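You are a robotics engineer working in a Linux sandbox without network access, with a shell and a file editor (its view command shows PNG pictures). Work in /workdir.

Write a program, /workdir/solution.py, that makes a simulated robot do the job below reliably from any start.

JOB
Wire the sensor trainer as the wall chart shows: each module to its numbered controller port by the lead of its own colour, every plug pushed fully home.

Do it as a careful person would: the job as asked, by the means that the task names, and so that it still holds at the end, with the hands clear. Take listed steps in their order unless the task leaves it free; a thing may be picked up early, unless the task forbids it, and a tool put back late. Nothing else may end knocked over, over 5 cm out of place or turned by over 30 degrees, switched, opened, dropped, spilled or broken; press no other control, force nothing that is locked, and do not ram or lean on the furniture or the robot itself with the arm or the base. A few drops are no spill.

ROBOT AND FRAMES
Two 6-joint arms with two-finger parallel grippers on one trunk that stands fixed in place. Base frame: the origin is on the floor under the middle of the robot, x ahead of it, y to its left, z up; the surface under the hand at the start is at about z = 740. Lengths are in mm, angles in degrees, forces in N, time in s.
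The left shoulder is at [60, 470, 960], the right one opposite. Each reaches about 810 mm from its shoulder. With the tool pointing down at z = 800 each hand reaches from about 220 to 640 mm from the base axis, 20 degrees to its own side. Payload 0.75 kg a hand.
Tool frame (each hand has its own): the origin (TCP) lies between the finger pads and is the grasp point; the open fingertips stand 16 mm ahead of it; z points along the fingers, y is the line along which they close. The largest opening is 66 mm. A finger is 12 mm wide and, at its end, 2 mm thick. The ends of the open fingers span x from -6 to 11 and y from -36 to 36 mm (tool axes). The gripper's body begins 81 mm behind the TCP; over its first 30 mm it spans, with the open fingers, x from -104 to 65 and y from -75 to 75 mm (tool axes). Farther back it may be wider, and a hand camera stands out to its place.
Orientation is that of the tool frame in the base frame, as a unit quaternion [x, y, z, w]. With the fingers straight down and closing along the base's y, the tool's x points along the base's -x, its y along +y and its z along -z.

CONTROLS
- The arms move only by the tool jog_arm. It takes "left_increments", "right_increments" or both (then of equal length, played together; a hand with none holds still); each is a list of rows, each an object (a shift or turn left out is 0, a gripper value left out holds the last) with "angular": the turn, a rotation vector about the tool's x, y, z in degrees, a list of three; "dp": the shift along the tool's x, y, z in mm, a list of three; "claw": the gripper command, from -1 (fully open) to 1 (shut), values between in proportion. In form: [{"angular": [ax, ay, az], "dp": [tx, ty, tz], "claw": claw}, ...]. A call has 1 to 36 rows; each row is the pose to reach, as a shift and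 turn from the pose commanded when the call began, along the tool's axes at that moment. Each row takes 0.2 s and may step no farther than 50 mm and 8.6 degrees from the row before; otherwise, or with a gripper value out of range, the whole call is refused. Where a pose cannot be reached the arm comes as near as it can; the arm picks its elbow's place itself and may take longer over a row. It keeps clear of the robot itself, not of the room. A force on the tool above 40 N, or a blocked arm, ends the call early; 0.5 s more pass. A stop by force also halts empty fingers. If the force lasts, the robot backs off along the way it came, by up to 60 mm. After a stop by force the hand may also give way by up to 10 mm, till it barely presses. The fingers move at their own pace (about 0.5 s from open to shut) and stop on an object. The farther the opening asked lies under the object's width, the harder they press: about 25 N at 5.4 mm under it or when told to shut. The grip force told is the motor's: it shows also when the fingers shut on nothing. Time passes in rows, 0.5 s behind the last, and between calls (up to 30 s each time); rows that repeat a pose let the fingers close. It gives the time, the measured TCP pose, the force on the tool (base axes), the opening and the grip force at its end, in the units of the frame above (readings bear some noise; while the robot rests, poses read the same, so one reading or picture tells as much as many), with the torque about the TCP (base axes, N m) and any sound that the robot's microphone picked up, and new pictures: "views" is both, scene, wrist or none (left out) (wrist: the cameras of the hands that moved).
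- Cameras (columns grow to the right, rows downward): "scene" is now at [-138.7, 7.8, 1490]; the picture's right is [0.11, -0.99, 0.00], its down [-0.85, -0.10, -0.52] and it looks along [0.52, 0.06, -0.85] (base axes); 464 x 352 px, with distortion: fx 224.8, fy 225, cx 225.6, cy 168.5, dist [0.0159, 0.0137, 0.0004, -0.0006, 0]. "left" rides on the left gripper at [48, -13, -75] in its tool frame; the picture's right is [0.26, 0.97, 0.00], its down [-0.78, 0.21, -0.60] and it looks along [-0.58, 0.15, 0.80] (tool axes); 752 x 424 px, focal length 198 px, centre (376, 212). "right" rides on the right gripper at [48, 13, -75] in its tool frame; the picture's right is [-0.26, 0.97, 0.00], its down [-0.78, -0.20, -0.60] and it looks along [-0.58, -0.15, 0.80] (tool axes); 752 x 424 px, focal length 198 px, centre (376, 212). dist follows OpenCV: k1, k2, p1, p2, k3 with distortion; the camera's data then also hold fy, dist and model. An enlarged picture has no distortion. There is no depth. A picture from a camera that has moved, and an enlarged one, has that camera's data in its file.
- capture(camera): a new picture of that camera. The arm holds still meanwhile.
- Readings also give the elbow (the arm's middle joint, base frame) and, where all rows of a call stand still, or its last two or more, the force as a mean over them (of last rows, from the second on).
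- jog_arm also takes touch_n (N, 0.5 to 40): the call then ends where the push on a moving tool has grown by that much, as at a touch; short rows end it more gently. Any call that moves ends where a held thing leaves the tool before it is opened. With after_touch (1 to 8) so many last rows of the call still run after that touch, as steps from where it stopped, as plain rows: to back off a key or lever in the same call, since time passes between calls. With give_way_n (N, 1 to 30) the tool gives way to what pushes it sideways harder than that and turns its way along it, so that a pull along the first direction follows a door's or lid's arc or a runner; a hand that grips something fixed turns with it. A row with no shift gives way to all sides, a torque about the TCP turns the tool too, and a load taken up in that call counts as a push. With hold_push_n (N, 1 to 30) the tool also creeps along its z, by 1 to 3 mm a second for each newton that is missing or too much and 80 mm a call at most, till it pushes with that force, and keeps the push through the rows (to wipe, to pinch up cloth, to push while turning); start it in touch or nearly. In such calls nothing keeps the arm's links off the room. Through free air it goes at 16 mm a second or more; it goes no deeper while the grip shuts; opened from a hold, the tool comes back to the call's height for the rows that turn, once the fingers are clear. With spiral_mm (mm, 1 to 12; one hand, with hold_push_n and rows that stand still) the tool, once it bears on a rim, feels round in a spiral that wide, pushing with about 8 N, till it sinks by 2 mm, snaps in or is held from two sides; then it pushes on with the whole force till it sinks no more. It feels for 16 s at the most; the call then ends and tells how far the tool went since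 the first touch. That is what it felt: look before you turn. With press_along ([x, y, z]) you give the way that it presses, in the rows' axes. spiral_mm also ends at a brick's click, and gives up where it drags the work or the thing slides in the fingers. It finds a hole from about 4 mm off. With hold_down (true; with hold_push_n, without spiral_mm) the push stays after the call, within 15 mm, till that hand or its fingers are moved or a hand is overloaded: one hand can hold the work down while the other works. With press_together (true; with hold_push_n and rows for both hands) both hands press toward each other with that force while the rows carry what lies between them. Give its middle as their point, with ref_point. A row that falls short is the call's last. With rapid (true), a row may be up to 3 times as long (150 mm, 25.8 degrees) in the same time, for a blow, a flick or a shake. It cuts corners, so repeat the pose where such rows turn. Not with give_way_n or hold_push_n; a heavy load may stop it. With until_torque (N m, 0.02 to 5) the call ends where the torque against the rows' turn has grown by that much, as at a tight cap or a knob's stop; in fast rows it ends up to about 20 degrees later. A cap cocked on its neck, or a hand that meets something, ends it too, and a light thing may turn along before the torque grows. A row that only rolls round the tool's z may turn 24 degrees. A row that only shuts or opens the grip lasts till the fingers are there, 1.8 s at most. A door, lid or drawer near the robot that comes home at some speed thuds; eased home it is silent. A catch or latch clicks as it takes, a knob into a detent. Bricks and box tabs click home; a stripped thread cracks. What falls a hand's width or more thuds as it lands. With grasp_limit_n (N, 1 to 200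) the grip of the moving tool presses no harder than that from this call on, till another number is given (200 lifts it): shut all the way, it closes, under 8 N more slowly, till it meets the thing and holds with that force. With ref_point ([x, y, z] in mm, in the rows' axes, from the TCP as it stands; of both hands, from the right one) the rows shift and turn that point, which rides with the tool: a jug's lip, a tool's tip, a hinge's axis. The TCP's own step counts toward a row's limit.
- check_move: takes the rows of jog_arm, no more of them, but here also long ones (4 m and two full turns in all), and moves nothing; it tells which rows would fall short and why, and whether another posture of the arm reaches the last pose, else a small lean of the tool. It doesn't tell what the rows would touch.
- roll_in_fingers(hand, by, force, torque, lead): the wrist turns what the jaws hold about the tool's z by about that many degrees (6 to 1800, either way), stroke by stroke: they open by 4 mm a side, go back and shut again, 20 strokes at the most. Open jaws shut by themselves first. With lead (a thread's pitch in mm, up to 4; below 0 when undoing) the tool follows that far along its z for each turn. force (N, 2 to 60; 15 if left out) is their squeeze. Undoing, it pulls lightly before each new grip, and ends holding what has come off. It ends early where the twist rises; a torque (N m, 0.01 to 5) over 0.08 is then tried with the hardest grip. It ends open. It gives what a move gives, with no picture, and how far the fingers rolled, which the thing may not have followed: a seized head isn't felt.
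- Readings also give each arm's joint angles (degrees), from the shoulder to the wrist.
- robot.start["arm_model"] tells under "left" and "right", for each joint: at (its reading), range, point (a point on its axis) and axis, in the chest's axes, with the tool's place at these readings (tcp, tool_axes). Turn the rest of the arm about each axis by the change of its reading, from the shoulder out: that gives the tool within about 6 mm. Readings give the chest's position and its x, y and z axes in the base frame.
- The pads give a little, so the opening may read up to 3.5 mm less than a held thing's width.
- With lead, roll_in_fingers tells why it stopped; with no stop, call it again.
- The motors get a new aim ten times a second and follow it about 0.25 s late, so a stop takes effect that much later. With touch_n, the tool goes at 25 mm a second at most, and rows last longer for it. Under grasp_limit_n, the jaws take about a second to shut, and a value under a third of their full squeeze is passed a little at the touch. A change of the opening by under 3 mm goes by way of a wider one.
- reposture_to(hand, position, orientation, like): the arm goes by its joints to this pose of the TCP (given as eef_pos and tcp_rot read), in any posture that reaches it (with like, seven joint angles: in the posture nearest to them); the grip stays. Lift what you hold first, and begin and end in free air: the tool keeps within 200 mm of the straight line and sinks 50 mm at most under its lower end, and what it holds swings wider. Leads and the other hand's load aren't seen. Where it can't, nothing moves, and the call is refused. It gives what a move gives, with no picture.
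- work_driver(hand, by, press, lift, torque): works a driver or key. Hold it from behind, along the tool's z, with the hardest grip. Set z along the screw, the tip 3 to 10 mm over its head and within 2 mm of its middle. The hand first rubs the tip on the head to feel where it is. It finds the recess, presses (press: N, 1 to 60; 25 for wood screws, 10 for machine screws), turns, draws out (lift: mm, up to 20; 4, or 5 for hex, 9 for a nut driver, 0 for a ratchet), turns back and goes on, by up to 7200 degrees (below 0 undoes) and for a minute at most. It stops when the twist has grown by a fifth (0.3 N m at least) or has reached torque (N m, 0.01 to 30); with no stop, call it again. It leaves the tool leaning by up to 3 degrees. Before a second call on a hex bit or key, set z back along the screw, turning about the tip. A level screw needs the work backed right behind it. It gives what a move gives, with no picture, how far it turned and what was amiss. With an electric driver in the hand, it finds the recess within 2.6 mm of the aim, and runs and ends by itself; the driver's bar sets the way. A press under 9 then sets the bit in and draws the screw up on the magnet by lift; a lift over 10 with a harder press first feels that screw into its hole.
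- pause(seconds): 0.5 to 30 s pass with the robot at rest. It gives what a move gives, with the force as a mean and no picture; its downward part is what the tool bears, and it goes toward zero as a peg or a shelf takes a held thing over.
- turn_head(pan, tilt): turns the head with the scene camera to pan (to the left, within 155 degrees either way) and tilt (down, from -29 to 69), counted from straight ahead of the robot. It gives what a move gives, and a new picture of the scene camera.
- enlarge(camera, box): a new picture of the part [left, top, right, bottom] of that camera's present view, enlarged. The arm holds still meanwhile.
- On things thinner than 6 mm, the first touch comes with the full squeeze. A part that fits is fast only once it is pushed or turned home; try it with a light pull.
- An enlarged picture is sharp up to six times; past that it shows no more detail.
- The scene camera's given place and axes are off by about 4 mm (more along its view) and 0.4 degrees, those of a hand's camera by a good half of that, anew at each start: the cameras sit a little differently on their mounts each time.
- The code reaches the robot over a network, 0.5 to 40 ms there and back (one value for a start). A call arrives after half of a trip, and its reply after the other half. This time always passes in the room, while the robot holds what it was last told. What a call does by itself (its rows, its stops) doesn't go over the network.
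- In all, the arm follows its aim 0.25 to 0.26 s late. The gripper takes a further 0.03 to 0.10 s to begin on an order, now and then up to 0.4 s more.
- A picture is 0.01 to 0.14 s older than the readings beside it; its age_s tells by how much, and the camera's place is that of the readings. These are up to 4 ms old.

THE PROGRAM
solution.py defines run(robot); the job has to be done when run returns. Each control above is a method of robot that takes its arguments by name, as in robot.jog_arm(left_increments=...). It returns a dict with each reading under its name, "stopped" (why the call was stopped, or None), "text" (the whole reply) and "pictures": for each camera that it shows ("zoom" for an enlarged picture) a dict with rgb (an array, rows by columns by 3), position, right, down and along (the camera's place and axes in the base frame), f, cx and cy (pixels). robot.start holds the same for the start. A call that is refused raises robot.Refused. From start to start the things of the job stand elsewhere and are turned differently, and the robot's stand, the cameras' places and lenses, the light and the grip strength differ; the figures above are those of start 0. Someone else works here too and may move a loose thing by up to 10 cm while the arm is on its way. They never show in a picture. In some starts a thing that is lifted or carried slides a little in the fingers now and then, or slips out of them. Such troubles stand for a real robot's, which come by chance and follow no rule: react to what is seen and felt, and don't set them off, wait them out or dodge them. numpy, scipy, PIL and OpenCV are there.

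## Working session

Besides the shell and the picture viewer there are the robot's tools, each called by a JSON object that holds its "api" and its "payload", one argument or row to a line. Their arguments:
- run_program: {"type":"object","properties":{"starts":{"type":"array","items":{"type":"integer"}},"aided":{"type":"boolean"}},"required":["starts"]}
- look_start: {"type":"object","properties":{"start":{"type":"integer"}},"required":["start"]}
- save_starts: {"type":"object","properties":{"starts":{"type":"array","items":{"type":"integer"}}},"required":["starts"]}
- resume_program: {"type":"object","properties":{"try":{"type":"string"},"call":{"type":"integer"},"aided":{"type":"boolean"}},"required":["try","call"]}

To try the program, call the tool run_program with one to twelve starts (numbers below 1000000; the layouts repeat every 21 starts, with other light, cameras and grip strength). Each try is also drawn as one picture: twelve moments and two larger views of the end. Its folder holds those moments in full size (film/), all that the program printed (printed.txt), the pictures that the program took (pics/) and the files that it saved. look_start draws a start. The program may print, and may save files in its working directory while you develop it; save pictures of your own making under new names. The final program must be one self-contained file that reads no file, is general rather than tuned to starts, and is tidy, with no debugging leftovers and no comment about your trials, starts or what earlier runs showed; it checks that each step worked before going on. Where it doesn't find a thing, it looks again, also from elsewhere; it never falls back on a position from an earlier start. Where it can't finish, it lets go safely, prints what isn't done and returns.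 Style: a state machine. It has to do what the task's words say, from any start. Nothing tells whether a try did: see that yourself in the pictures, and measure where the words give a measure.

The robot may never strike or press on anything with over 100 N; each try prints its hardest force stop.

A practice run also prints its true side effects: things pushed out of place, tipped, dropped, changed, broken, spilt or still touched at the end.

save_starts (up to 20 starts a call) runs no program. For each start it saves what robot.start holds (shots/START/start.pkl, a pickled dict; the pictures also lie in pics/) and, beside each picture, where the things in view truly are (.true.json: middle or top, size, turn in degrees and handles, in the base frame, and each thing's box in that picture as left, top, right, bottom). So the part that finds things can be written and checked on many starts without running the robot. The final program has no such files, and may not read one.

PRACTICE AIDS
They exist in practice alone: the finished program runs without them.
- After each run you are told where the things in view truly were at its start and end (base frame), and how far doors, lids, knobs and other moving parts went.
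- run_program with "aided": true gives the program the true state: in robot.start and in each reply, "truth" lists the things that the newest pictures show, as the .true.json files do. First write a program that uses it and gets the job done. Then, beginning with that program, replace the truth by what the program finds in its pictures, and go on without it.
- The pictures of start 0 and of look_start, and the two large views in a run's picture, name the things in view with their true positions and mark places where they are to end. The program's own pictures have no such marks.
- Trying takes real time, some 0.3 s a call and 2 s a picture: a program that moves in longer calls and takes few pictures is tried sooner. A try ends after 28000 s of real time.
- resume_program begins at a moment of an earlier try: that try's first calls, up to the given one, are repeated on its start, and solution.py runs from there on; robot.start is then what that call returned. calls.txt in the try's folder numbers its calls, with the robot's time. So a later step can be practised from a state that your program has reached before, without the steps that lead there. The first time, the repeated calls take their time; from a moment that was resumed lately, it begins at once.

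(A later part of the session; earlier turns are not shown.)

```bash
cd /workdir; cat sol/3_plugs.py sol/4_wall.py
```

```text
# ---------------------------------------------------------------- plugs

def lying(x, y, yaw):
    return Pose(np.array([x, y, PLUG_RADIUS]), turn(yaw * UP))


def yaw_of(pose):
    return np.degrees(np.arctan2(pose.axis[1], pose.axis[0]))


def find_plugs(view, xs, ys):
    """The plugs that lie on the mat within these ranges, as (colour, pose), the clearest first."""
    xs, ys = np.arange(xs[0] - 45, xs[1] + 45), np.arange(ys[0] - 45, ys[1] + 45)
    maps = colour_maps(view.sample(grid(xs, ys, PLUG_RADIUS)))
    stencil = ((grid(np.arange(-12, 13, 3), (-4.5, -3, 0, 3, 4.5), 0), 1.0),
               (grid(np.arange(-12, 13, 3), (-12, -10, 10, 12), 0), -1.0),
               (grid(np.arange(21, 34, 3), (-3, -1, 1, 3), 0), -0.4),
               (grid(np.arange(-36, -15, 3), (-1, 1), 0), 0.3))
    points = np.concatenate([part.reshape(-1, 3) for part, _ in stencil])
    weights = np.concatenate([np.full(part.size // 3, 3 * weight / part.size) for part, weight in stencil])
    yaws, shifts = np.arange(-180, 180, 6), grid(np.arange(-9, 10, 1.5), np.arange(-9, 10, 1.5), 0).reshape(-1, 3)
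    turned = np.array([turn(yaw * UP).apply(points) for yaw in yaws])
    trials = (turned[:, None] + shifts[:, None]).reshape(-1, len(points), 3)[..., :2]
    found = []
    for colour, share in maps.items():
        share = blur(share, 0.8)
        for at in peaks(blur(share[44:-44, 44:-44], 3.5), 15, 0.62, 8):
            score = pick(share, (trials + at + 44)[..., ::-1]) @ weights
            good = np.maximum(score - score.max() + 0.04, 0).reshape(len(yaws), -1)
            place = at + 44 + (xs[0], ys[0]) + good.sum(0) @ shifts[:, :2] / good.sum()
            yaw = np.angle(good.sum(1) @ np.exp(1j * np.radians(yaws)), deg=True)
            found.append((score.max(), colour, lying(*place, yaw)))
    plugs = []
    for score, colour, pose in sorted(found, key=lambda entry: -entry[0]):
        if score > 0.75 and all(np.linalg.norm(pose.pos - other.pos) > 20 or colour != name for name, other in plugs):
            plugs.append((colour, pose))
            SCORES.append(round(float(score), 2))  # DBG
    return plugs


SCORES = []  # DBG
def plug_outline(view, pose):
    """Points, in the plug's own frame, on the outline that it shows, and their outward normals in the picture."""
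    angles = np.radians(np.arange(0, 360, 30))
    hulls = {}
    for name, profile in PLUG_PARTS.items():
        corners = np.array([(x, r * np.cos(a), r * np.sin(a)) for x, r in profile for a in angles])
        pixels = view.project(pose.apply(corners)).astype(np.float32)
        order = cv2.convexHull(pixels, returnPoints=False)[:, 0]
        hulls[name] = corners[order], pixels[order]
    per_mm = view.scale(pose.pos)
    points, normals = [], []
    for name in ("body", "boot"):
        corners, pixels = hulls[name]
        sides = np.roll(pixels, -1, 0) - pixels
        lengths = np.linalg.norm(sides, axis=1) + 1e-9
        run = np.r_[0, np.cumsum(lengths)]
        for along in np.arange(0, run[-1], 0.8 * per_mm):
            k = min(np.searchsorted(run, along, "right"), len(sides)) - 1
            share = (along - run[k]) / lengths[k]
            pixel = pixels[k] + share * sides[k]
            if all(cv2.pointPolygonTest(hull, (float(pixel[0]), float(pixel[1])), True) < -0.4 * per_mm
                   for other, (_, hull) in hulls.items() if other != name):
                normal = sides[k, ::-1] * (1, -1) / lengths[k]
                normals.append(normal * np.sign((pixel - pixels.mean(0)) @ normal))
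                points.append(corners[k] + share * (corners[(k + 1) % len(sides)] - corners[k]))
    return np.array(points), np.array(normals)


TINTS = {"red": (1, -0.6, -0.4), "yellow": (0.4, 0.6, -1), "blue": (-0.8, -0.2, 1),
         "green": (-0.6, 1, -0.4), "orange": (1, -0.1, -0.9), "white": (0.5, 0.3, 0)}


def fit_plug(view, colour, guess, spread):
    """Lays a plug's outline on the picture, near the guess.

    The spread tells how far it may be off: in pitch and yaw, then along, sideways and upward.
    Returns the pose and the share of the outline that meets an edge.
    """
    image = blur(view.rgb @ np.float32(TINTS[colour]), 1.0)
    per_mm = view.scale(guess.pos)
    grain = max(0.3, 0.5 / per_mm)

    def posed(values):
        return guess * correction(np.r_[0, values[1:]]) * correction(np.r_[values[0], np.zeros(5)])

    def refine(values, reaches):
        for reach in reaches:
            points, normals = plug_outline(view, posed(values))
            edges, slope = falling_edges(image, view.project(posed(values).apply(points)), normals,
                                         max(reach * per_mm, 2))
            sharp = slope > max(1.0, 0.15 * np.percentile(slope, 75))
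            spin = values[0]

            def misses(trial):
                return ((view.project(posed(trial).apply(points)) - edges) * normals).sum(1)[sharp] / per_mm

            values = least_squares(
                lambda trial: np.r_[misses(trial) / max(0.12 * reach, grain / 4), (trial[0] - spin) / 2, trial[1:] / spread],
                values, loss="cauchy", max_nfev=30).x
        return np.maximum(1 - (misses(values) / grain) ** 2, 0).sum() / len(sharp), values

    _, rough = refine(np.zeros(6), (4, 3, 1.5))
    share, values = max((refine(np.r_[spin, rough[1:]], (1, 0.6)) for spin in (0, 10, 20)), key=lambda entry: entry[0])
    return posed(np.r_[0, values[1:]]), share


# ---------------------------------------------------------------- finding a camera's place

class Wall:
    """The lettering and the sockets of the socket wall, kept as landmarks."""
    PER_MM = 2

    def __init__(self, views):
        fields = [(y + side, 45.5, 10, 8) for y in MODULE_Y for side in (-17, 0, 17)]
        fields += [(y, SOCKET_Z, 7, 7) for y in MODULE_Y]
        fields += [(y, z, 10, 8) for y in PORT_Y for z in (SOCKET_Z, 45)]
        self.marks = []
        for y, z, width, height in fields:
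            middle = np.array([0, y, z], float)
            self.marks.append((middle, width, height, self.patch(view_of(views, middle), middle, width, height)))

    def patch(self, view, middle, width, height):
        ys, zs = (np.arange(-half, half + 0.01, 1 / self.PER_MM) for half in (width, height))
        return blur(view.sample(middle + grid(0, ys, zs)), 0.6 * self.PER_MM)

    def sightings(self, view, reach, count):
        """The marks that look as if they were within reach of their places, and their pixels."""
        marks, pixels = [], []
        for middle, width, height, pattern in self.marks:
            if not 0.6 < view.scale(middle) < 5 or abs(middle[1] - view.pos[1]) > 2 * np.hypot(*view.pos[::2]):
                continue
            around = self.patch(view, middle, width + reach, height + reach)
            score = cv2.matchTemplate(around, pattern, cv2.TM_CCOEFF_NORMED)
            for at in peaks(score, 4 * self.PER_MM, 0.62 if count > 1 else 0.75, count):
                pixel = view.project(middle + np.r_[0, at / self.PER_MM - reach])
                if (pixel > 8).all() and (pixel < np.array(view.rgb.shape[1::-1]) - 8).all():
                    marks.append(middle)
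                    pixels.append(pixel)
        return np.reshape(marks, (-1, 3)), np.reshape(pixels, (-1, 2))

    def locate(self, view, pivot, spread):
        """The correction (see there) that the view's place needs, or None if too few marks agree."""
        def misses(values, marks, pixels):
            return (view.moved(correction(values, pivot)).on_wall(pixels) - marks)[:, 1:]

        def solve(values, marks, pixels, noise):
            return least_squares(lambda trial: np.r_[misses(trial, marks, pixels).ravel() / noise, trial / spread],
                                 values, loss="soft_l1").x

        values = np.zeros(6)
        marks, pixels = self.sightings(view, int(3 * spread[4] + 4), 3)
        errors = misses(values, marks, pixels)
        slopes = np.stack([misses(0.01 * step, marks, pixels) - errors for step in np.diag(spread)], -1) / 0.01
        agreed = largest_agreement(marks, errors, slopes)
        marks, pixels = marks[agreed], pixels[agreed]
        for noise, reach in ((1.0, 5), (0.4, 3), (0.25, 0)):
            if len(marks) < 3:
                return None
            values = solve(values, marks, pixels, noise)
            if reach:
                marks, pixels = self.sightings(view.moved(correction(values, pivot)), reach, 1)
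        off = np.linalg.norm(misses(values, marks, pixels), axis=1)
        print('   locate', len(agreed), len(off), (off < 1).sum(), 'med %.2f' % np.median(off), values)  # DBG
        return values if (off < 1).sum() >= 4 else None


def largest_agreement(marks, errors, slopes):
    """Of sightings with these errors, which change by these slopes, the most that one correction explains."""
    best = (0, [])
    for pair in itertools.combinations(range(len(marks)), 2):
        chosen = list(pair)
        if abs(marks[pair[0], 1] - marks[pair[1], 1]) < 15:
            continue
        for tolerance in (4, 2.5):
            system = slopes[chosen].reshape(-1, 6)
            values = -np.linalg.solve(system.T @ system + np.eye(6), system.T @ errors[chosen].ravel())
            left = np.linalg.norm(errors + slopes @ values, axis=1)
            chosen = np.flatnonzero(left < tolerance)
        merit = (8 - left[chosen] ** 2).sum() - values @ values
        if merit > best[0]:
            best = (merit, chosen)
    return best[1]


# The outline of the left hand's open fingers as its camera sees them, in the tool frame.
FINGER_EDGES = np.array([
    [(9.2, 35.9, 14), (13.2, 44.9, -6)], [(6, 32.9, 16), (-1, 33.1, 16)], [(-1.5, 33, 13), (-6.7, 33, -12)],
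    [(9, -35.9, 14), (12.9, -44.9, -6)], [(6, -31.9, 16), (-1, -32.1, 16)], [(-4, -33, 13), (-6.1, -33, -12)]])


def fit_mount(view, mirror):
    """How far a hand's camera truly sits from its given place, from its open fingers; and how sure that is."""
    ends = FINGER_EDGES * (1, mirror, 1)
    points = np.concatenate([np.linspace(*edge, 12) for edge in ends])
    along = np.repeat(view.project(ends[:, 1]) - view.project(ends[:, 0]), 12, 0)
    normals = along[:, ::-1] * (1, -1) / np.linalg.norm(along, axis=1)[:, None]
    inside = view.project(np.outer(np.sign(points[:, 1]), (0, 36, 0)) + (4, 0, 2))
    normals *= np.sign(((view.project(points) - inside) * normals).sum(1))[:, None]
    bright = np.log(blur(view.rgb.max(2), 0.8) + 10)
    shifts = grid(np.arange(-9, 9.1, 0.75), np.arange(-9, 9.1, 0.75), np.arange(-14, 15, 2)).reshape(-1, 3) @ view.axes
    pixels = view.project(points - shifts[:, None])
    contrast = np.minimum(pick(bright, pixels + 2 * normals) - pick(bright, pixels - 2 * normals), 0.5)
    shift = shifts[contrast.sum(1).argmax()]
    for reach in (4, 2):
        edges, slope = falling_edges(-blur(view.rgb.max(2), 0.6), view.project(points - shift), normals, reach)
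        fit = least_squares(lambda trial: ((view.project(points - trial) - edges) * normals).sum(1) * (slope > 3),
                            shift, loss="cauchy", f_scale=0.3)
        shift = fit.x
    return shift, np.mean((slope > 3) & (np.abs(fit.fun) < 0.7))
```

```bash
cd /workdir; cat sol/5_arm.py sol/debug.py
```

```text
# ---------------------------------------------------------------- the arms

JOINTS = [0, 1, 3, 4, 5, 6]
ELBOW, WRIST = 2, 4
STIFFNESS = np.array([1.1, 3.0, 4.2, 0.6, 1.5, 0.25])  # N m per degree
WIDEST = 66.0


def tool_rotation(tilt, roll=0.0):
    """Fingers down, their tips swung ahead by the tilt, and all rolled about the way ahead."""
    return turn(roll * INWARD) * turn((180 - tilt) * LEFTWARD)


class Chain:
    """An arm's joints: the tool's pose in the base frame for given angles, and the reverse."""

    def __init__(self, model, chest):
        self.rest = np.array(model["at"])[JOINTS]
        self.limits = np.array(model["range"])[JOINTS]
        self.points = chest.apply(np.array(model["point"])[JOINTS])
        axes = chest.rot.apply(np.array(model["axis"])[JOINTS])
        self.axes = axes / np.linalg.norm(axes, axis=1)[:, None]
        self.tool = chest * Pose(np.array(model["tcp"]), Rotation.from_matrix(np.transpose(model["tool_axes"])))

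    def forward(self, angles):
        """The tool's pose, and its shift and turn per degree of each joint."""
        rot, shift, axes, points = np.eye(3), np.zeros(3), [], []
        for axis, point, angle in zip(self.axes, self.points, np.radians(angles - self.rest)):
            axes.append(rot @ axis)
            points.append(rot @ point + shift)
            joint = cv2.Rodrigues(axis * angle)[0]
            shift, rot = shift + rot @ (point - joint @ point), rot @ joint
        tool = Pose(shift, Rotation.from_matrix(rot)) * self.tool
        return tool, np.c_[np.radians(np.cross(axes, tool.pos - points)), axes].T

    def solve(self, pose, angles):
        for _ in range(40):
            tool, rates = self.forward(angles)
            error = np.r_[pose.pos - tool.pos, turn_between(tool.rot, pose.rot)]
            if np.abs(error).max() < 1e-3:
                break
            step = np.linalg.solve(rates.T @ rates + 1e-4 * np.eye(6), rates.T @ error)
            angles = np.clip(angles + step * min(1, 15 / np.abs(step).max()), *self.limits.T)
        return angles


class Arm:
    """One arm with its camera. It takes and gives true poses in the trainer's frame.

    The readings are off by what the camera last measured, and the soft joints stop short of their
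    commands by their sag and half their friction; both are allowed for here.
    """

    def __init__(self, robot, side):
        start = robot.start
        self.robot, self.side, self.mirror = robot, side, 1 if side == "left" else -1
        chest = Pose(np.array(start["chest position"]), Rotation.from_matrix(np.transpose(start["chest axes"])))
        self.chain = Chain(start["arm_model"][side], chest)
        self.note(start)
        self.camera = View.of(start["pictures"][side]).moved(self.reading.inv())
        self.mount = np.zeros(3)
        self.trainer = Pose(np.zeros(3), Rotation.identity())
        self.fix_turn, self.fix_shift, self.located = Rotation.identity(), np.zeros(3), False
        self.sag, self.ways = np.zeros(6), np.zeros(6)
        self.command, self.parked, self.heard = self.reading, False, ""

    def note(self, reply):
        self.reading = Pose(np.array(reply[self.side + "_eef_pos"]), Rotation.from_quat(reply[self.side + "_tcp_rot"]))
        self.angles = self.chain.solve(self.reading, np.array(reply[self.side + "_joint angles"])[JOINTS])
        self.gap = reply[self.side + "_finger_gap"]
        self.force = np.array(reply[self.side + '_contact_force'])  # DBG

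    @property
    def pose(self):
        read = self.trainer.inv() * self.reading
        return Pose(read.pos + self.fix_shift, self.fix_turn * read.rot)

    def angles_for(self, pose, near):
        return self.chain.solve(self.trainer * Pose(pose.pos - self.fix_shift, self.fix_turn.inv() * pose.rot), near)

    def strain(self, pose):
        """How awkward a pose is: out of reach, or with the elbow or the wrist nearly straight."""
        angles = self.angles_for(pose, self.chain.rest)
        miss = np.linalg.norm((self.trainer.inv() * self.chain.forward(angles)[0]).pos + self.fix_shift - pose.pos)
        return 100 * miss + (max(0, 45 - angles[ELBOW]) / 8) ** 2 + (max(0, 20 - angles[WRIST]) / 4) ** 2

    def lag(self, angles, ways):
        """By how much the commands must lead joints that arrive at these angles, turning these ways."""
        reach = np.linalg.norm((self.chain.forward(angles)[0].pos - self.chain.points[1])[:2])
        friction = np.array([0.25, 0.0031 * reach, 0.9, 0.25, 0.3, 0.15])
        return np.array([0, 0.55 - 0.0034 * reach, -0.4, 0, 0, 0]) + self.sag + ways * friction / 2

    def send(self, poses, gap=None):
        """Plays commanded poses of the base frame. False if the robot stopped them."""
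        self.parked = False
        for first in range(0, len(poses), 36):
            rows = []
            for pose in poses[first:first + 36]:
                step = self.command.inv() * pose
                rows.append({"dp": step.pos.tolist(), "angular": step.rot.as_rotvec(degrees=True).tolist()})
                if gap is not None:
                    rows[-1]["claw"] = 1 - 2 * gap / WIDEST
            reply = self.robot.jog_arm(**{self.side + "_increments": rows})
            self.note(reply)
            self.heard += str(reply.get("heard") or "")
            self.command = self.reading if reply["stopped"] else pose
            if reply.get('heard') or reply['stopped']: print('   heard', reply.get('heard'), 'stopped', reply['stopped'])  # DBG
            if reply["stopped"]:
                return False
        return True

    def drive(self, commands, gap=None):
        """Plays commanded joint angles, with rows put in between where a step would be too long."""
        poses = []
        for angles in commands:
            poses += line(poses[-1] if poses else self.command, self.chain.forward(angles)[0], 48, 8)
        return self.send(poses, gap)

    def route(self, stops, step):
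        """The commands for straight lines through these poses, and the angles at their end."""
        commands, angles = [], self.angles
        for start, end in zip((self.pose, *stops), stops):
            for pose in line(start, end, step, 6):
                before, angles = angles, self.angles_for(pose, angles)
                self.ways = np.where(np.abs(angles - before) > 0.08, np.sign(angles - before), self.ways)
                commands.append(angles + self.lag(angles, self.ways))
        return commands, angles

    def move(self, *stops, step=35, gap=None):
        ok = self.drive(self.route(stops, step)[0], gap)
        self.report('move', stops[-1])  # DBG
        return ok

    def settle(self, *stops, heading, gap=None, free=True):
        """Moves to the last pose exactly: over the heading's length, each joint turns one way only."""
        commands, before = self.route((*stops[:-1], stops[-1].shifted(-heading)), 35)
        goal = self.angles_for(stops[-1], before)
        self.ways = np.sign(goal - before)
        commands.append(before + self.lag(before, -self.ways))
        count = max(3, int(np.linalg.norm(heading) / 7))
        commands += list(np.linspace(before, goal, count + 1)[[*range(1, count + 1), count]] + self.lag(goal, self.ways))
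        arrived = self.drive(commands, gap)
        if arrived and free:
            self.sag = np.clip(self.sag + 0.5 * (goal - self.angles), -0.8, 0.8)
        self.report('settle', stops[-1], goal - self.angles)  # DBG
        return arrived

    def press(self, pose, force, point):
        """Commands as far beyond a pose as makes a point of the tool push with this force there."""
        angles = self.angles_for(pose, self.angles)
        tool, rates = self.chain.forward(angles)
        force = (self.trainer.rot * self.fix_turn.inv()).apply(force)
        torques = rates.T @ np.r_[np.degrees(force), np.cross(tool.rot.apply(point), force)] / 1000
        command = self.chain.forward(angles + self.lag(angles, self.ways) + torques / STIFFNESS)[0]
        poses = line(self.command, command, 5, 2)
        ok = self.send(poses + poses[-1:])
        self.report('press', pose)  # DBG
        return ok

    def relax(self):
        """Commands the pose that the arm has, so that it pushes no more."""
        return self.drive([self.angles + self.lag(self.angles, np.zeros(6))] * 2)

    def grip(self, gap):
        return self.send([self.command] * 3, gap)

    def park(self):
        """Up and out to the side, where the arm hides nothing from the head camera."""
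        if not self.parked:
            home = Pose(np.array([300.0, 470 * self.mirror, 1060]), tool_rotation(0))
            self.note(self.robot.reposture_to(hand=self.side, position=home.pos.tolist(),
                                              orientation=home.rot.as_quat().tolist()))
            self.command, self.parked = home, True

    def look(self, points=None):
        """The hand camera's picture; with points, the part around them enlarged."""
        if points is None:
            picture = self.robot.capture(camera=self.side)["pictures"][self.side]
        else:
            box = self.camera.moved(self.pose * Pose(self.mount, Rotation.identity())).box(points)
            picture = self.robot.enlarge(camera=self.side, box=box)["pictures"]["zoom"]
        view = View.of(picture)
        rot = Rotation.from_matrix(view.axes.T @ self.camera.axes)
        self.reading = Pose(view.pos - rot.apply(self.camera.pos), rot)
        return view.moved(self.pose * Pose(self.mount, Rotation.identity()) * self.reading.inv())

    def locate(self, wall):
        """Measures the hand's true pose against the socket wall."""
        view = self.look()
        for doubt in (1.5, 3.5) if self.located else (3.5,):
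            values = wall.locate(view, self.pose.pos, doubt * np.array([1, 1, 1, 2.8, 2.8, 2.8]))
            if values is not None:
                self.fix_turn, self.fix_shift = turn(values[:3]) * self.fix_turn, self.fix_shift + values[3:]
                self.located = True
                print('   fix', self.side, self.fix_turn.as_rotvec(degrees=True), self.fix_shift)  # DBG
                return True
        return False

    def report(self, what, goal, *more):  # DBG
        print('  ', self.robot.n, what, self.side, self.pose.pos, 'err', self.pose.pos - goal.pos, turn_between(goal.rot, self.pose.rot), 'F', self.force, 'gap', self.gap, *more)  # DBG


def line(start, end, step, turn_step):
    """Poses along a straight line, without the first, no farther apart than the steps."""
    shift, spin = end.pos - start.pos, turn_between(start.rot, end.rot)
    count = int(max(1, np.ceil(np.linalg.norm(shift) / step), np.ceil(np.linalg.norm(spin) / turn_step)))
    return [Pose(start.pos + share * shift, turn(share * spin) * start.rot) for share in np.arange(1, count + 1) / count]




import pickle
np.set_printoptions(precision=2, suppress=True, linewidth=200)
class Tap:
    def __init__(s, robot):
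        s.robot, s.n, s.start, s.Refused, s.clock = robot, 0, robot.start, robot.Refused, 0
    def __getattr__(s, name):
        def call(**k):
            s.n += 1
            r = getattr(s.robot, name)(**k); s.clock = r.get('clock', s.clock)
            return r
        return call
def draw(n, view, plug):
    im = np.ascontiguousarray((255 * (view.rgb[:, :, ::-1] / 255) ** .75).astype(np.uint8))
    P = np.r_[plug_outline(view, plug)[0], [(27, 0, 0)]]
    for u in view.project(plug.apply(P)):
        cv2.circle(im, tuple(int(round(k * 16)) for k in u), 18, (255, 0, 255), -1, cv2.LINE_AA, 4)
    cv2.imwrite('d%03d.jpg' % n, im)
    pickle.dump((view.rgb.astype(np.uint8), view.pos, view.axes, view.focal, view.centre, plug.pos, plug.rot.as_quat()), open('v%03d.pkl' % n, 'wb'))
```

```bash
cd /workdir; cat sol/6_machine.py
```

```text
# ---------------------------------------------------------------- the job

# Of the tool: the fingers' corners that come nearest to the mat and to the socket wall, and its bulk.
HEEL, TOE = np.array([8.8, 0, 16]), np.array([-5.0, 0, 16])
BULK = np.r_[grid((-104, 65), (-75, 75), -81).reshape(-1, 3), grid((-5, 9), (-13, 13), 16).reshape(-1, 3)]
AROUND_PLUG = grid((-34, 44), (-13, 13), (-8, 8))

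OPEN_GAP, LOOSE_GAP = 22.0, 18.0
STANDOFF, CARRY_Z = 13.0, 60.0
PUSHES = (8, 13, 18)
TRIES = 6


def grasp_of(tilt):
    """The tool's pose in the frame of a lying plug that it takes."""
    rot = tool_rotation(tilt)
    return Pose(np.array([-6.5, 0, -PLUG_RADIUS]) - rot.apply(HEEL), rot)


def fits(tool):
    """Whether the hand keeps off the room's wall and off the modules."""
    x, _, z = tool.apply(BULK).T
    return x.max() < WALL_X - 11 and ((x < -1.5) | (z > TOP_Z + 30)).all()


@dataclass
class Socket:
    colour: str
    name: str
    y: float
    wired: bool = False
    tries: int = 0

    @property
    def hole(self):
        return np.array([0, self.y, SOCKET_Z])


def entering(hole, depth, roll=0.0):
    """The pose of a plug whose tip is this deep in a hole."""
    return Pose(hole + (depth - PLUG_TIP) * INWARD, turn(roll * INWARD))


@dataclass
class Task:
    """One plug on its way to one socket."""
    socket: Socket
    plug: Pose
    arm: Arm
    tilt: float
    roll: float
    direct: bool = True
    held: Pose = None
    hole: np.ndarray = None
    misses: int = 0

    def tool_for(self, plug):
        """The tool's pose that brings the held plug to this place and direction, with the task's roll."""
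        rot = tool_rotation(self.tilt, self.roll)
        rot = Rotation.align_vectors([plug.axis], [rot.apply(self.held.axis)])[0] * rot
        return Pose(plug.pos - rot.apply(self.held.pos), rot)

    @property
    def tip(self):
        return (self.arm.pose * self.held).apply(PLUG_TIP * INWARD)


class State(Enum):
    STUDY, CHOOSE, APPROACH, GRASP, CARRY, AIM, ENTER, PUSH, LAY_DOWN, RELEASE, REPORT, DONE = range(12)


class Job:
    """The state machine: each state is the method of its name, which returns the next state."""

    def __init__(self, robot):
        self.robot = robot
        self.arms = [Arm(robot, side) for side in ("left", "right")]
        self.head = self.trainer = self.wall = self.task = None
        self.sockets, self.plugs = [], []

    def run(self):
        state = State.STUDY
        while state is not State.DONE:
            print(self.robot.n, state.name, self.robot.clock, *((self.task.socket.colour, self.task.socket.name) if self.task else ()))  # DBG
            state = getattr(self, state.name.lower())()

    # ---- looking with the head

    def enlarge(self, frame, points):
        """An enlarged view of these points of a frame, placed in that frame."""
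        picture = self.robot.enlarge(camera="scene", box=self.head.box(frame.apply(points)))["pictures"]["zoom"]
        return View.of(picture).moved(frame.inv())

    def search(self):
        """Turns the head till the trainer is in view; gives its rough frame each time that it is."""
        base = Pose(np.zeros(3), Rotation.identity())
        for pan, tilt in ((5, 45), (-15, 48), (25, 48), (5, 38)):
            self.head = View.of(self.robot.turn_head(pan=pan, tilt=tilt)["pictures"]["scene"])
            frame = find_trainer(self.enlarge(base, grid((380, 700), (-560, 700), MAT_HEIGHT)))
            if frame is not None:
                yield frame

    def set_trainer(self, frame):
        self.trainer = frame
        for arm in self.arms:
            arm.trainer = frame

    def view_mat(self):
        """Both halves of the mat, as views placed by the socket wall; None if that isn't where it was."""
        views = []
        for ys in ((-25, 385), (-385, 25)):
            view = self.enlarge(self.trainer, grid((-270, 30), ys, 0))
            values = self.wall.locate(view, np.array([0, np.mean(ys), 0]), np.array([0.2, 0.2, 2, 6, 6, 0.5]))
            if values is None:
                return None
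            views.append(view.moved(correction(values, np.array([0, np.mean(ys), 0]))))
        return views

    def survey(self):
        for arm in self.arms:
            arm.park()
        views = self.view_mat()
        if views is None:
            for frame in self.search():
                self.set_trainer(frame)
                views = self.view_mat()
                if views is not None:
                    break
        return views

    # ---- states

    def study(self):
        """Finds the trainer, reads the chart and the modules, and measures the hand cameras' mounts."""
        for arm in self.arms:
            arm.park()
            arm.mount = max((fit_mount(view, arm.mirror) for view in (arm.camera, arm.look().moved(arm.pose.inv()))),
                            key=lambda fit: fit[1])[0]
            print('mount', arm.mount)  # DBG
        for frame in self.search():
            views = [self.enlarge(frame, grid((-20, 70), (y - 135, y + 135), 40)) for y in (245, 0, -245)]
            motion = fit_to_holes(views)
            if motion is None:
                continue
            self.set_trainer(frame * motion.inv())
            views = [view.moved(motion) for view in views]
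            ports = read_chart(self.enlarge(self.trainer, grid(WALL_X, (-300, 300), (60, 390))), views)
            modules = read_modules(views)
            if ports and modules:
                self.wall = Wall(views)
                pickle.dump(([(v.rgb, v.pos, v.axes, v.focal, v.centre) for v in views], self.trainer.pos, self.trainer.rot.as_quat()), open('wall.pkl', 'wb'))  # DBG
                for colour in COLOURS:
                    self.sockets += [Socket(colour, "its module", modules[colour]),
                                     Socket(colour, f"port {PORT_Y.index(ports[colour]) + 1}", ports[colour])]
                return State.CHOOSE
        return State.REPORT

    def choose(self):
        """Looks over the mat and the sockets, and picks the plug to go next."""
        self.task = None
        views = self.survey()
        if views is None:
            return State.REPORT
        SCORES.clear()  # DBG
        self.plugs = find_plugs(views[0], (-290, -18), (0, 380)) + find_plugs(views[1], (-290, -18), (-380, 0))
        print('  plugs', [(c, *np.round(p.pos[:2]).astype(int).tolist(), int(yaw_of(p)), s) for (c, p), s in zip(self.plugs, SCORES)])  # DBG
        print('  seats', [(s.y, *seat_of(views[s.y < 0], s)) for s in self.sockets if s.wired])  # DBG
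        pairs = []
        for colour in COLOURS:
            sockets = [s for s in self.sockets if s.colour == colour and not s.wired and s.tries < TRIES]
            plugs = [pose for name, pose in self.plugs if name == colour][:len(sockets)]
            apart = np.reshape([(s.y - plug.pos[1]) ** 2 for s in sockets for plug in plugs], (len(sockets), len(plugs)))
            pairs += [(sockets[s], plugs[p]) for s, p in zip(*linear_sum_assignment(apart))]
        for socket, plug in sorted(pairs, key=lambda pair: self.hindrance(*pair)):
            self.task = self.plan(socket, plug)
            if self.task is not None:
                socket.tries += 1
                print('  task', socket, plug.pos, self.task.arm.side, self.task.tilt, self.task.roll, self.task.direct)  # DBG
                return State.APPROACH
        return State.REPORT

    def hindrance(self, socket, plug):
        """How much this plug's lead, once it hangs from this socket, is in the way of the waiting plugs."""
        others = np.array([pose.pos[1] for _, pose in self.plugs if pose is not plug])
        lead = socket.y + 0.1 * (plug.pos[1] - socket.y)
        crossed = (others - socket.y) * (others - plug.pos[1]) < 0
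        return np.exp(-((others - lead) / 22) ** 2).sum() + 0.1 * crossed.sum() + 0.5 * socket.tries

    def plan(self, socket, plug):
        """The easiest way to take this plug to this socket; failing that, to lay it where there is one."""
        ways = []
        for arm, tilt in itertools.product(self.arms, (4, 11, 18, 22, 27)):
            grasp = grasp_of(tilt)
            taking = arm.strain(plug * grasp) + ((tilt - 21) / 5) ** 2
            if taking > 40 or not fits(plug * grasp):
                continue
            ways.append((taking + 40, Task(socket, plug, arm, tilt, 0, direct=False)))
            for roll in (0, -10, -20, -30):
                seated = entering(socket.hole, PIN_LENGTH, roll * arm.mirror) * grasp
                if fits(seated):
                    strain = taking + arm.strain(seated) + (roll / 10) ** 2
                    ways.append((strain, Task(socket, plug, arm, tilt, roll * arm.mirror)))
        return min(ways, key=lambda way: way[0])[1] if ways else None

    def approach(self):
        """Hovers over the plug, and measures the hand's place and the plug's."""
        task, arm = self.task, self.task.arm
        above = (task.plug * grasp_of(task.tilt)).shifted(task.plug.rot.apply((-14, 0, 46)))
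        if not arm.settle(above.shifted(60 * UP), above, heading=-10 * UP, gap=OPEN_GAP):
            return State.RELEASE
        if not arm.locate(self.wall):
            if not (arm.move(above.shifted(70 * UP)) and arm.locate(self.wall)):
                return State.RELEASE
        if np.linalg.norm(arm.pose.pos - above.pos) > 6:
            arm.settle(above, heading=-10 * UP)
            arm.locate(self.wall)
        return State.GRASP if self.see_plug((0.1, 1, 5, 4, 4, 2)) else State.RELEASE

    def see_plug(self, spread):
        """Measures the lying plug anew. False if it isn't where it was."""
        task = self.task
        view = task.arm.look(task.plug.apply(AROUND_PLUG))
        plug, share = fit_plug(view, task.socket.colour, task.plug, np.array(spread))
        print('   plug %.2f' % share, plug.pos, plug.axis, 'moved', plug.pos - task.plug.pos); draw(self.robot.n, view, plug)  # DBG
        task.plug = Pose(plug.pos, turn(yaw_of(plug) * UP))
        return share > 0.4

    def grasp(self):
        """Takes the plug's body between the fingertips and lifts it."""
        task, arm = self.task, self.task.arm
        grasp = task.plug * grasp_of(task.tilt)
        if not arm.settle(grasp, heading=task.plug.rot.apply((8, 0, -27)), free=False):
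            return State.RELEASE
        if not self.see_plug((0.1, 1, 3, 3, 3, 2)):
            return State.RELEASE
        off = task.plug.inv().apply(arm.pose.apply(HEEL)) - grasp_of(task.tilt).apply(HEEL)
        print('   heel off', off)  # DBG
        if abs(off[0]) > 3 or abs(off[1]) > 4 or off[2] > 3:
            return State.RELEASE
        arm.grip(0)
        task.held = arm.pose.inv() * task.plug
        task.held.pos[1] = 0
        if not (arm.move(arm.pose.shifted(28 * UP), step=15) and self.see_hold()):
            return State.LAY_DOWN
        return State.CARRY if task.direct else State.LAY_DOWN

    def see_hold(self):
        """Measures how the plug lies in the fingers, and keeps that view. False if it isn't there."""
        task, arm = self.task, self.task.arm
        if not 8.5 < arm.gap < 13:
            return False
        self.view = arm.look((arm.pose * task.held).apply(AROUND_PLUG))
        plug, share = fit_plug(self.view.moved(arm.pose.inv()), task.socket.colour, task.held,
                               np.array([1, 8, 1, 3, 1, 3]))
        print('   held %.2f' % share, plug.pos, 'tilt %.1f' % np.degrees(np.arctan2(plug.axis[2], -plug.axis[0])), 'yaw %.1f' % np.degrees(plug.axis[1]), 'tip', plug.apply((27, 0, 0)), 'toe', plug.inv().apply(TOE)); draw(self.robot.n, self.view, arm.pose * plug)  # DBG
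        if share > 0.35:
            task.held = plug
        return share > 0.35

    def carry(self):
        """Brings the plug over the other leads to the front of its socket."""
        task, arm = self.task, self.task.arm
        task.hole = task.socket.hole
        seated = task.tool_for(entering(task.hole, PIN_LENGTH))
        if not fits(seated) or arm.strain(seated) > 40:
            return State.LAY_DOWN
        front = task.tool_for(entering(task.hole, -STANDOFF - 2))
        rise = (CARRY_Z - SOCKET_Z) * UP
        lifted = arm.pose.shifted((CARRY_Z - task.tip[2]) * UP)
        arrived = arm.settle(lifted, front.shifted(rise - 14 * INWARD), front, heading=10 * INWARD)
        return State.AIM if arrived else State.LAY_DOWN

    def aim(self):
        """Measures the pin against the hole in one picture, and brings it to the hole's mouth."""
        task, arm = self.task, self.task.arm
        arm.locate(self.wall)
        for _ in range(3):
            front = task.tool_for(entering(task.hole, -STANDOFF))
            if np.abs(arm.pose.pos - front.pos).max() > 3:
                arm.settle(front, heading=10 * INWARD)
            if not self.see_hold() or not fits(task.tool_for(entering(task.hole, PIN_LENGTH))):
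                return State.LAY_DOWN
            hole = find_hole(self.view, task.socket.hole, 3)
            print('   hole', None if hole is None else hole - task.socket.hole, 'tip', task.tip - task.socket.hole)  # DBG
            if hole is not None:
                task.hole = hole
                break
        for _ in range(4):
            arm.settle(task.tool_for(entering(task.hole, -3)), heading=10 * INWARD)
            print('   tip', task.tip - task.hole)  # DBG
            if np.linalg.norm((task.tip - task.hole)[1:]) < 0.8:
                break
        self.see_hold()  # DBG
        return State.ENTER

    def enter(self):
        """Slides the pin in; if it meets the wall instead, backs off to aim anew."""
        task, arm = self.task, self.task.arm
        arm.heard = ""
        arm.move(task.tool_for(entering(task.hole, 9)), step=3)
        print('   tip', task.tip - task.hole)  # DBG
        if task.tip[0] > 3.5:
            return State.PUSH
        self.see_hold()  # DBG
        task.misses += 1
        arm.move(arm.pose.shifted(-(STANDOFF + 2) * INWARD), step=8)
        return State.AIM if task.misses < 4 else State.LAY_DOWN

    def push(self):
        """Pushes harder and harder till the plug snaps home."""
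        task, arm = self.task, self.task.arm
        seated = arm.pose.shifted((PIN_LENGTH - task.tip[0]) * INWARD)
        for force in PUSHES:
            pressed = arm.press(seated, force * INWARD, task.held.apply(PLUG_TIP * INWARD))
            print('   push', force, 'tip', task.tip - task.hole)  # DBG
            if "snap" in arm.heard or not pressed:
                break
        task.socket.wired = "snap" in arm.heard
        arm.relax()
        self.see_hold()  # DBG
        if task.socket.wired:
            return State.RELEASE
        task.misses += 1
        arm.move(arm.pose.shifted(-(task.tip[0] + STANDOFF + 4) * INWARD), step=6)
        return State.AIM if task.misses < 4 else State.LAY_DOWN

    def lay_down(self):
        """Lays the plug on a free spot of the mat before its socket, pointing at the wall."""
        task, arm = self.task, self.task.arm
        if arm.gap < 2:
            return State.RELEASE
        others = np.array([pose.pos[1] for _, pose in self.plugs if np.linalg.norm(pose.pos - task.plug.pos) > 15])

        def tool_at(y):
            return lying(-85, y, 0) * grasp_of(task.tilt)

        spot = tool_at(min(np.arange(-340, 341, 10), key=lambda y: abs(y - task.socket.y) / 40 + arm.strain(tool_at(y))
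                           + 5 * np.exp(-((others - y) / 22) ** 2).sum()))
        height = CARRY_Z + 12
        arm.move(arm.pose.shifted((height - arm.pose.pos[2]) * UP), spot.shifted((height - spot.pos[2]) * UP))
        arm.settle(spot.shifted(2 * UP), heading=-25 * UP, free=False)
        return State.RELEASE

    def release(self):
        """Opens the fingers a little and draws them up and away."""
        arm = self.task.arm
        if arm.gap < LOOSE_GAP - 2:
            arm.grip(LOOSE_GAP)
        clear = arm.pose.shifted(arm.pose.rot.apply((0, 0, -35)))
        arm.move(clear, clear.shifted((-40, 0, 70)), step=25)
        return State.CHOOSE

    def report(self):
        """With the hands clear, tells what isn't done."""
        for arm in self.arms:
            arm.park()
        if not self.sockets:
            print("Not done: the trainer or its chart could not be made out, so nothing is wired.")
        for socket in self.sockets:
            if not socket.wired:
                print(f"Not done: the {socket.colour} lead is not home in {socket.name}.")
        return State.DONE


def seat_of(view, socket):
    plug, share = fit_plug(view, socket.colour, entering(socket.hole, PIN_LENGTH - 1), np.array([.1, .3, .3, 4, .3, .2]))
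    return round(float(plug.pos[0] + PLUG_TIP), 1), round(float(share), 2)


def run(robot):
    robot = Tap(robot)  # DBG
    Job(robot).run()
```

```bash
cd /workdir; cat dev/off.py; echo ------; cat dev/f2.py; echo -----; cat dev/f4.py; echo ----; cat dev/e10.py; ls; ls runs* 2>/dev/null | head -30; nproc
```

```text
import sys,json,pickle,glob,time
for f in sorted(glob.glob('/workdir/sol/[1-9]*.py')): exec(compile(open(f).read(),f,'exec'))
np.set_printoptions(precision=2,suppress=True,linewidth=170)
def load(f):
    d=json.load(open(f+'.json')); d['rgb']=cv2.imread(f+'.png')[:,:,::-1].copy(); return View.of(d)
def show(ims,cols=1,name='m'):
    ims=[np.clip(i if i.ndim==3 else np.dstack([i]*3),0,255).astype(np.uint8)[:,:,::-1] for i in ims]
    H=max(i.shape[0] for i in ims)+2; W=max(i.shape[1] for i in ims)+2; rows=-(-len(ims)//cols)
    m=np.zeros((rows*H,cols*W,3),np.uint8)
    for k,i in enumerate(ims): m[k//cols*H:k//cols*H+i.shape[0],k%cols*W:k%cols*W+i.shape[1]]=i
    cv2.imwrite(f'/workdir/tmp/{name}.png',m)
------
exec(open('/workdir/dev/off.py').read())
class Rb: pass
rb=Rb(); rb.start=pickle.load(open('/workdir/shots/0/start.pkl','rb'))
A={s:Arm(rb,s) for s in('left','right')}
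vs,tp,tq=pickle.load(open('runs/013_start0/wall.pkl','rb'))
TR=Pose(tp,Rotation.from_quat(tq))
MOUNT={'left':np.array([2.81,-0.86,-4.76]),'right':np.array([0.08,-0.91,4.48])}
D=pickle.load(open('tmp/sight.pkl','rb'))
def tool(a,q,x):
    t,r=a.chain.forward(q)
    g=r[2]*57.3/400
    t=a.chain.forward(q+x[:6]+x[15:21]*g)[0]
    return correction(np.r_[x[12:15],x[6:9]],np.zeros(3))*TR.inv()*t
def res(a,d,x):
    side,f,q,m,p,fo,ce=d
    v=View(None,a.camera.pos,a.camera.axes,fo,ce).moved(tool(a,q,x)*correction(np.r_[x[9:12],MOUNT[side]+x[21:24]],a.camera.pos))
    return (v.on_wall(p)-m)[:,1:]
SP={'full':np.r_[[3]*6,[8]*3,[.5]*3,[.3]*3,[1e-3,1,1,1e-3,1,1e-3],[.5]*3],
    'nograv':np.r_[[3]*6,[8]*3,[.5]*3,[.3]*3,[1e-4]*6,[1e-4]*3],
    'joints+shift':np.r_[[3]*6,[8]*3,[1e-4]*3,[1e-4]*3,[1e-4]*6,[1e-4]*3],
    'joints':np.r_[[3]*6,[1e-4]*3,[1e-4]*3,[1e-4]*3,[1e-4]*6,[1e-4]*3]}
for side in A:
    a=A[side]; ds=[d for d in D if d[0]==side]
    for name,sp in SP.items():
        fit=least_squares(lambda x:np.r_[np.concatenate([res(a,d,x*sp).ravel() for d in ds])/.3,x],np.zeros(24),loss='soft_l1')
        x=fit.x*sp
        e=[res(a,d,x) for d in ds]
        print(side,name,'rms',np.sqrt(np.mean(np.concatenate(e)**2,0)),x)
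        if name=='nograv':
            for d,k in zip(ds,e): print('   ',d[1][-14:],k.mean(0),k.std(0))
            for n in (244,272,302,332):
                if side=='right':
                    v=load(f'runs/013_start0/pics/{n}_right'); rot=Rotation.from_matrix(v.axes.T@a.camera.axes); rd=Pose(v.pos-rot.apply(a.camera.pos),rot)
                    t=tool(a,a.chain.solve(rd,a.chain.rest),x); print(n,t.pos-(TR.inv()*rd).pos)
-----
exec(open('/workdir/dev/off.py').read())
ev=pickle.load(open('tmp/ev.pkl','rb'))
P=lambda t:Pose(t[0],Rotation.from_quat(t[1]))
def V(v): return View(v[0].astype(np.float32),*v[1:])
if __name__=='__main__':
  for e in ev:
    print(e['col'],e['y'],e['side'])
    for n,state,kind,v,t,h in e['pics']:
        w=P(t)*P(h); v=V(v)
        if kind=='plug': print('  ',n,state,'plug',w.pos,'pitch %.1f'%np.degrees(w.axis[2]),'local',h[0])
        elif state=='PUSH': 
            hole=find_hole(v.moved(P(t)),np.array([0,e['y'],28.]),3)
            print('  ',n,state,'seat',w.pos-(-13,e['y'],28),'pitch %.1f yaw %.1f'%(np.degrees(w.axis[2]),np.degrees(w.axis[1])),'local',h[0])
        elif state=='AIM':
            hole=find_hole(v.moved(P(t)),np.array([0,e['y'],28.]),3)
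            print('  ',n,state,'hole',None if hole is None else hole-(0,e['y'],28),'tip',w.apply((27,0,0))-(0,e['y'],28))
----

def run(robot):
    robot=Tap(robot)
    arm=Arm(robot,'left')
    arm.trainer=Pose(np.array([520,0,752.]),Rotation.identity())
    d=np.array([.84,0,-.54])
    def series(name,n,rows,**k):
        p0=Pose(np.array([-90,100,130.]),tool_rotation(22))
        arm.settle(p0,heading=15*d)
        c0=arm.command; r0=arm.reading; E=[]; s=0
        for i in range(n):
            R=[]
            for x in rows:
                st=arm.command.inv()*c0.shifted((s+x)*d); R.append({'dp':st.pos.tolist(),'angular':st.rot.as_rotvec(degrees=True).tolist()})
            s+=rows[-1]
            rep=robot.jog_arm(left_increments=R,**k); arm.command=c0.shifted(s*d); arm.note(rep)
            e=arm.reading.pos-r0.pos-s*d
            E.append([e@d,e[1],e@np.array([.54,0,.84]),*turn_between(r0.rot,arm.reading.rot)])
        E=np.array(E); print(name,robot.clock); print(E.T); print('  sd of diffs',np.diff(E,axis=0).std(0))
    series('1x1',20,[1])
    series('4x.5',14,[.5,1,1.5,2])
    series('2+3rep',14,[2,2,2,2])
    series('touch',14,[1,2],touch_n=30)
    series('1x5',12,[5])
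    series('1x.4',20,[.4])
build.sh
dev
pics
runs
shots
sol
solution.py
start0
tmp
002_start1
003_start0
004_start0
005_start0
006_start0
007_start0
008_start0
009_start0
010_start0
011_start0
012_start12
012_start3
012_start5
012_start8
013_start0
014_start0
2
```

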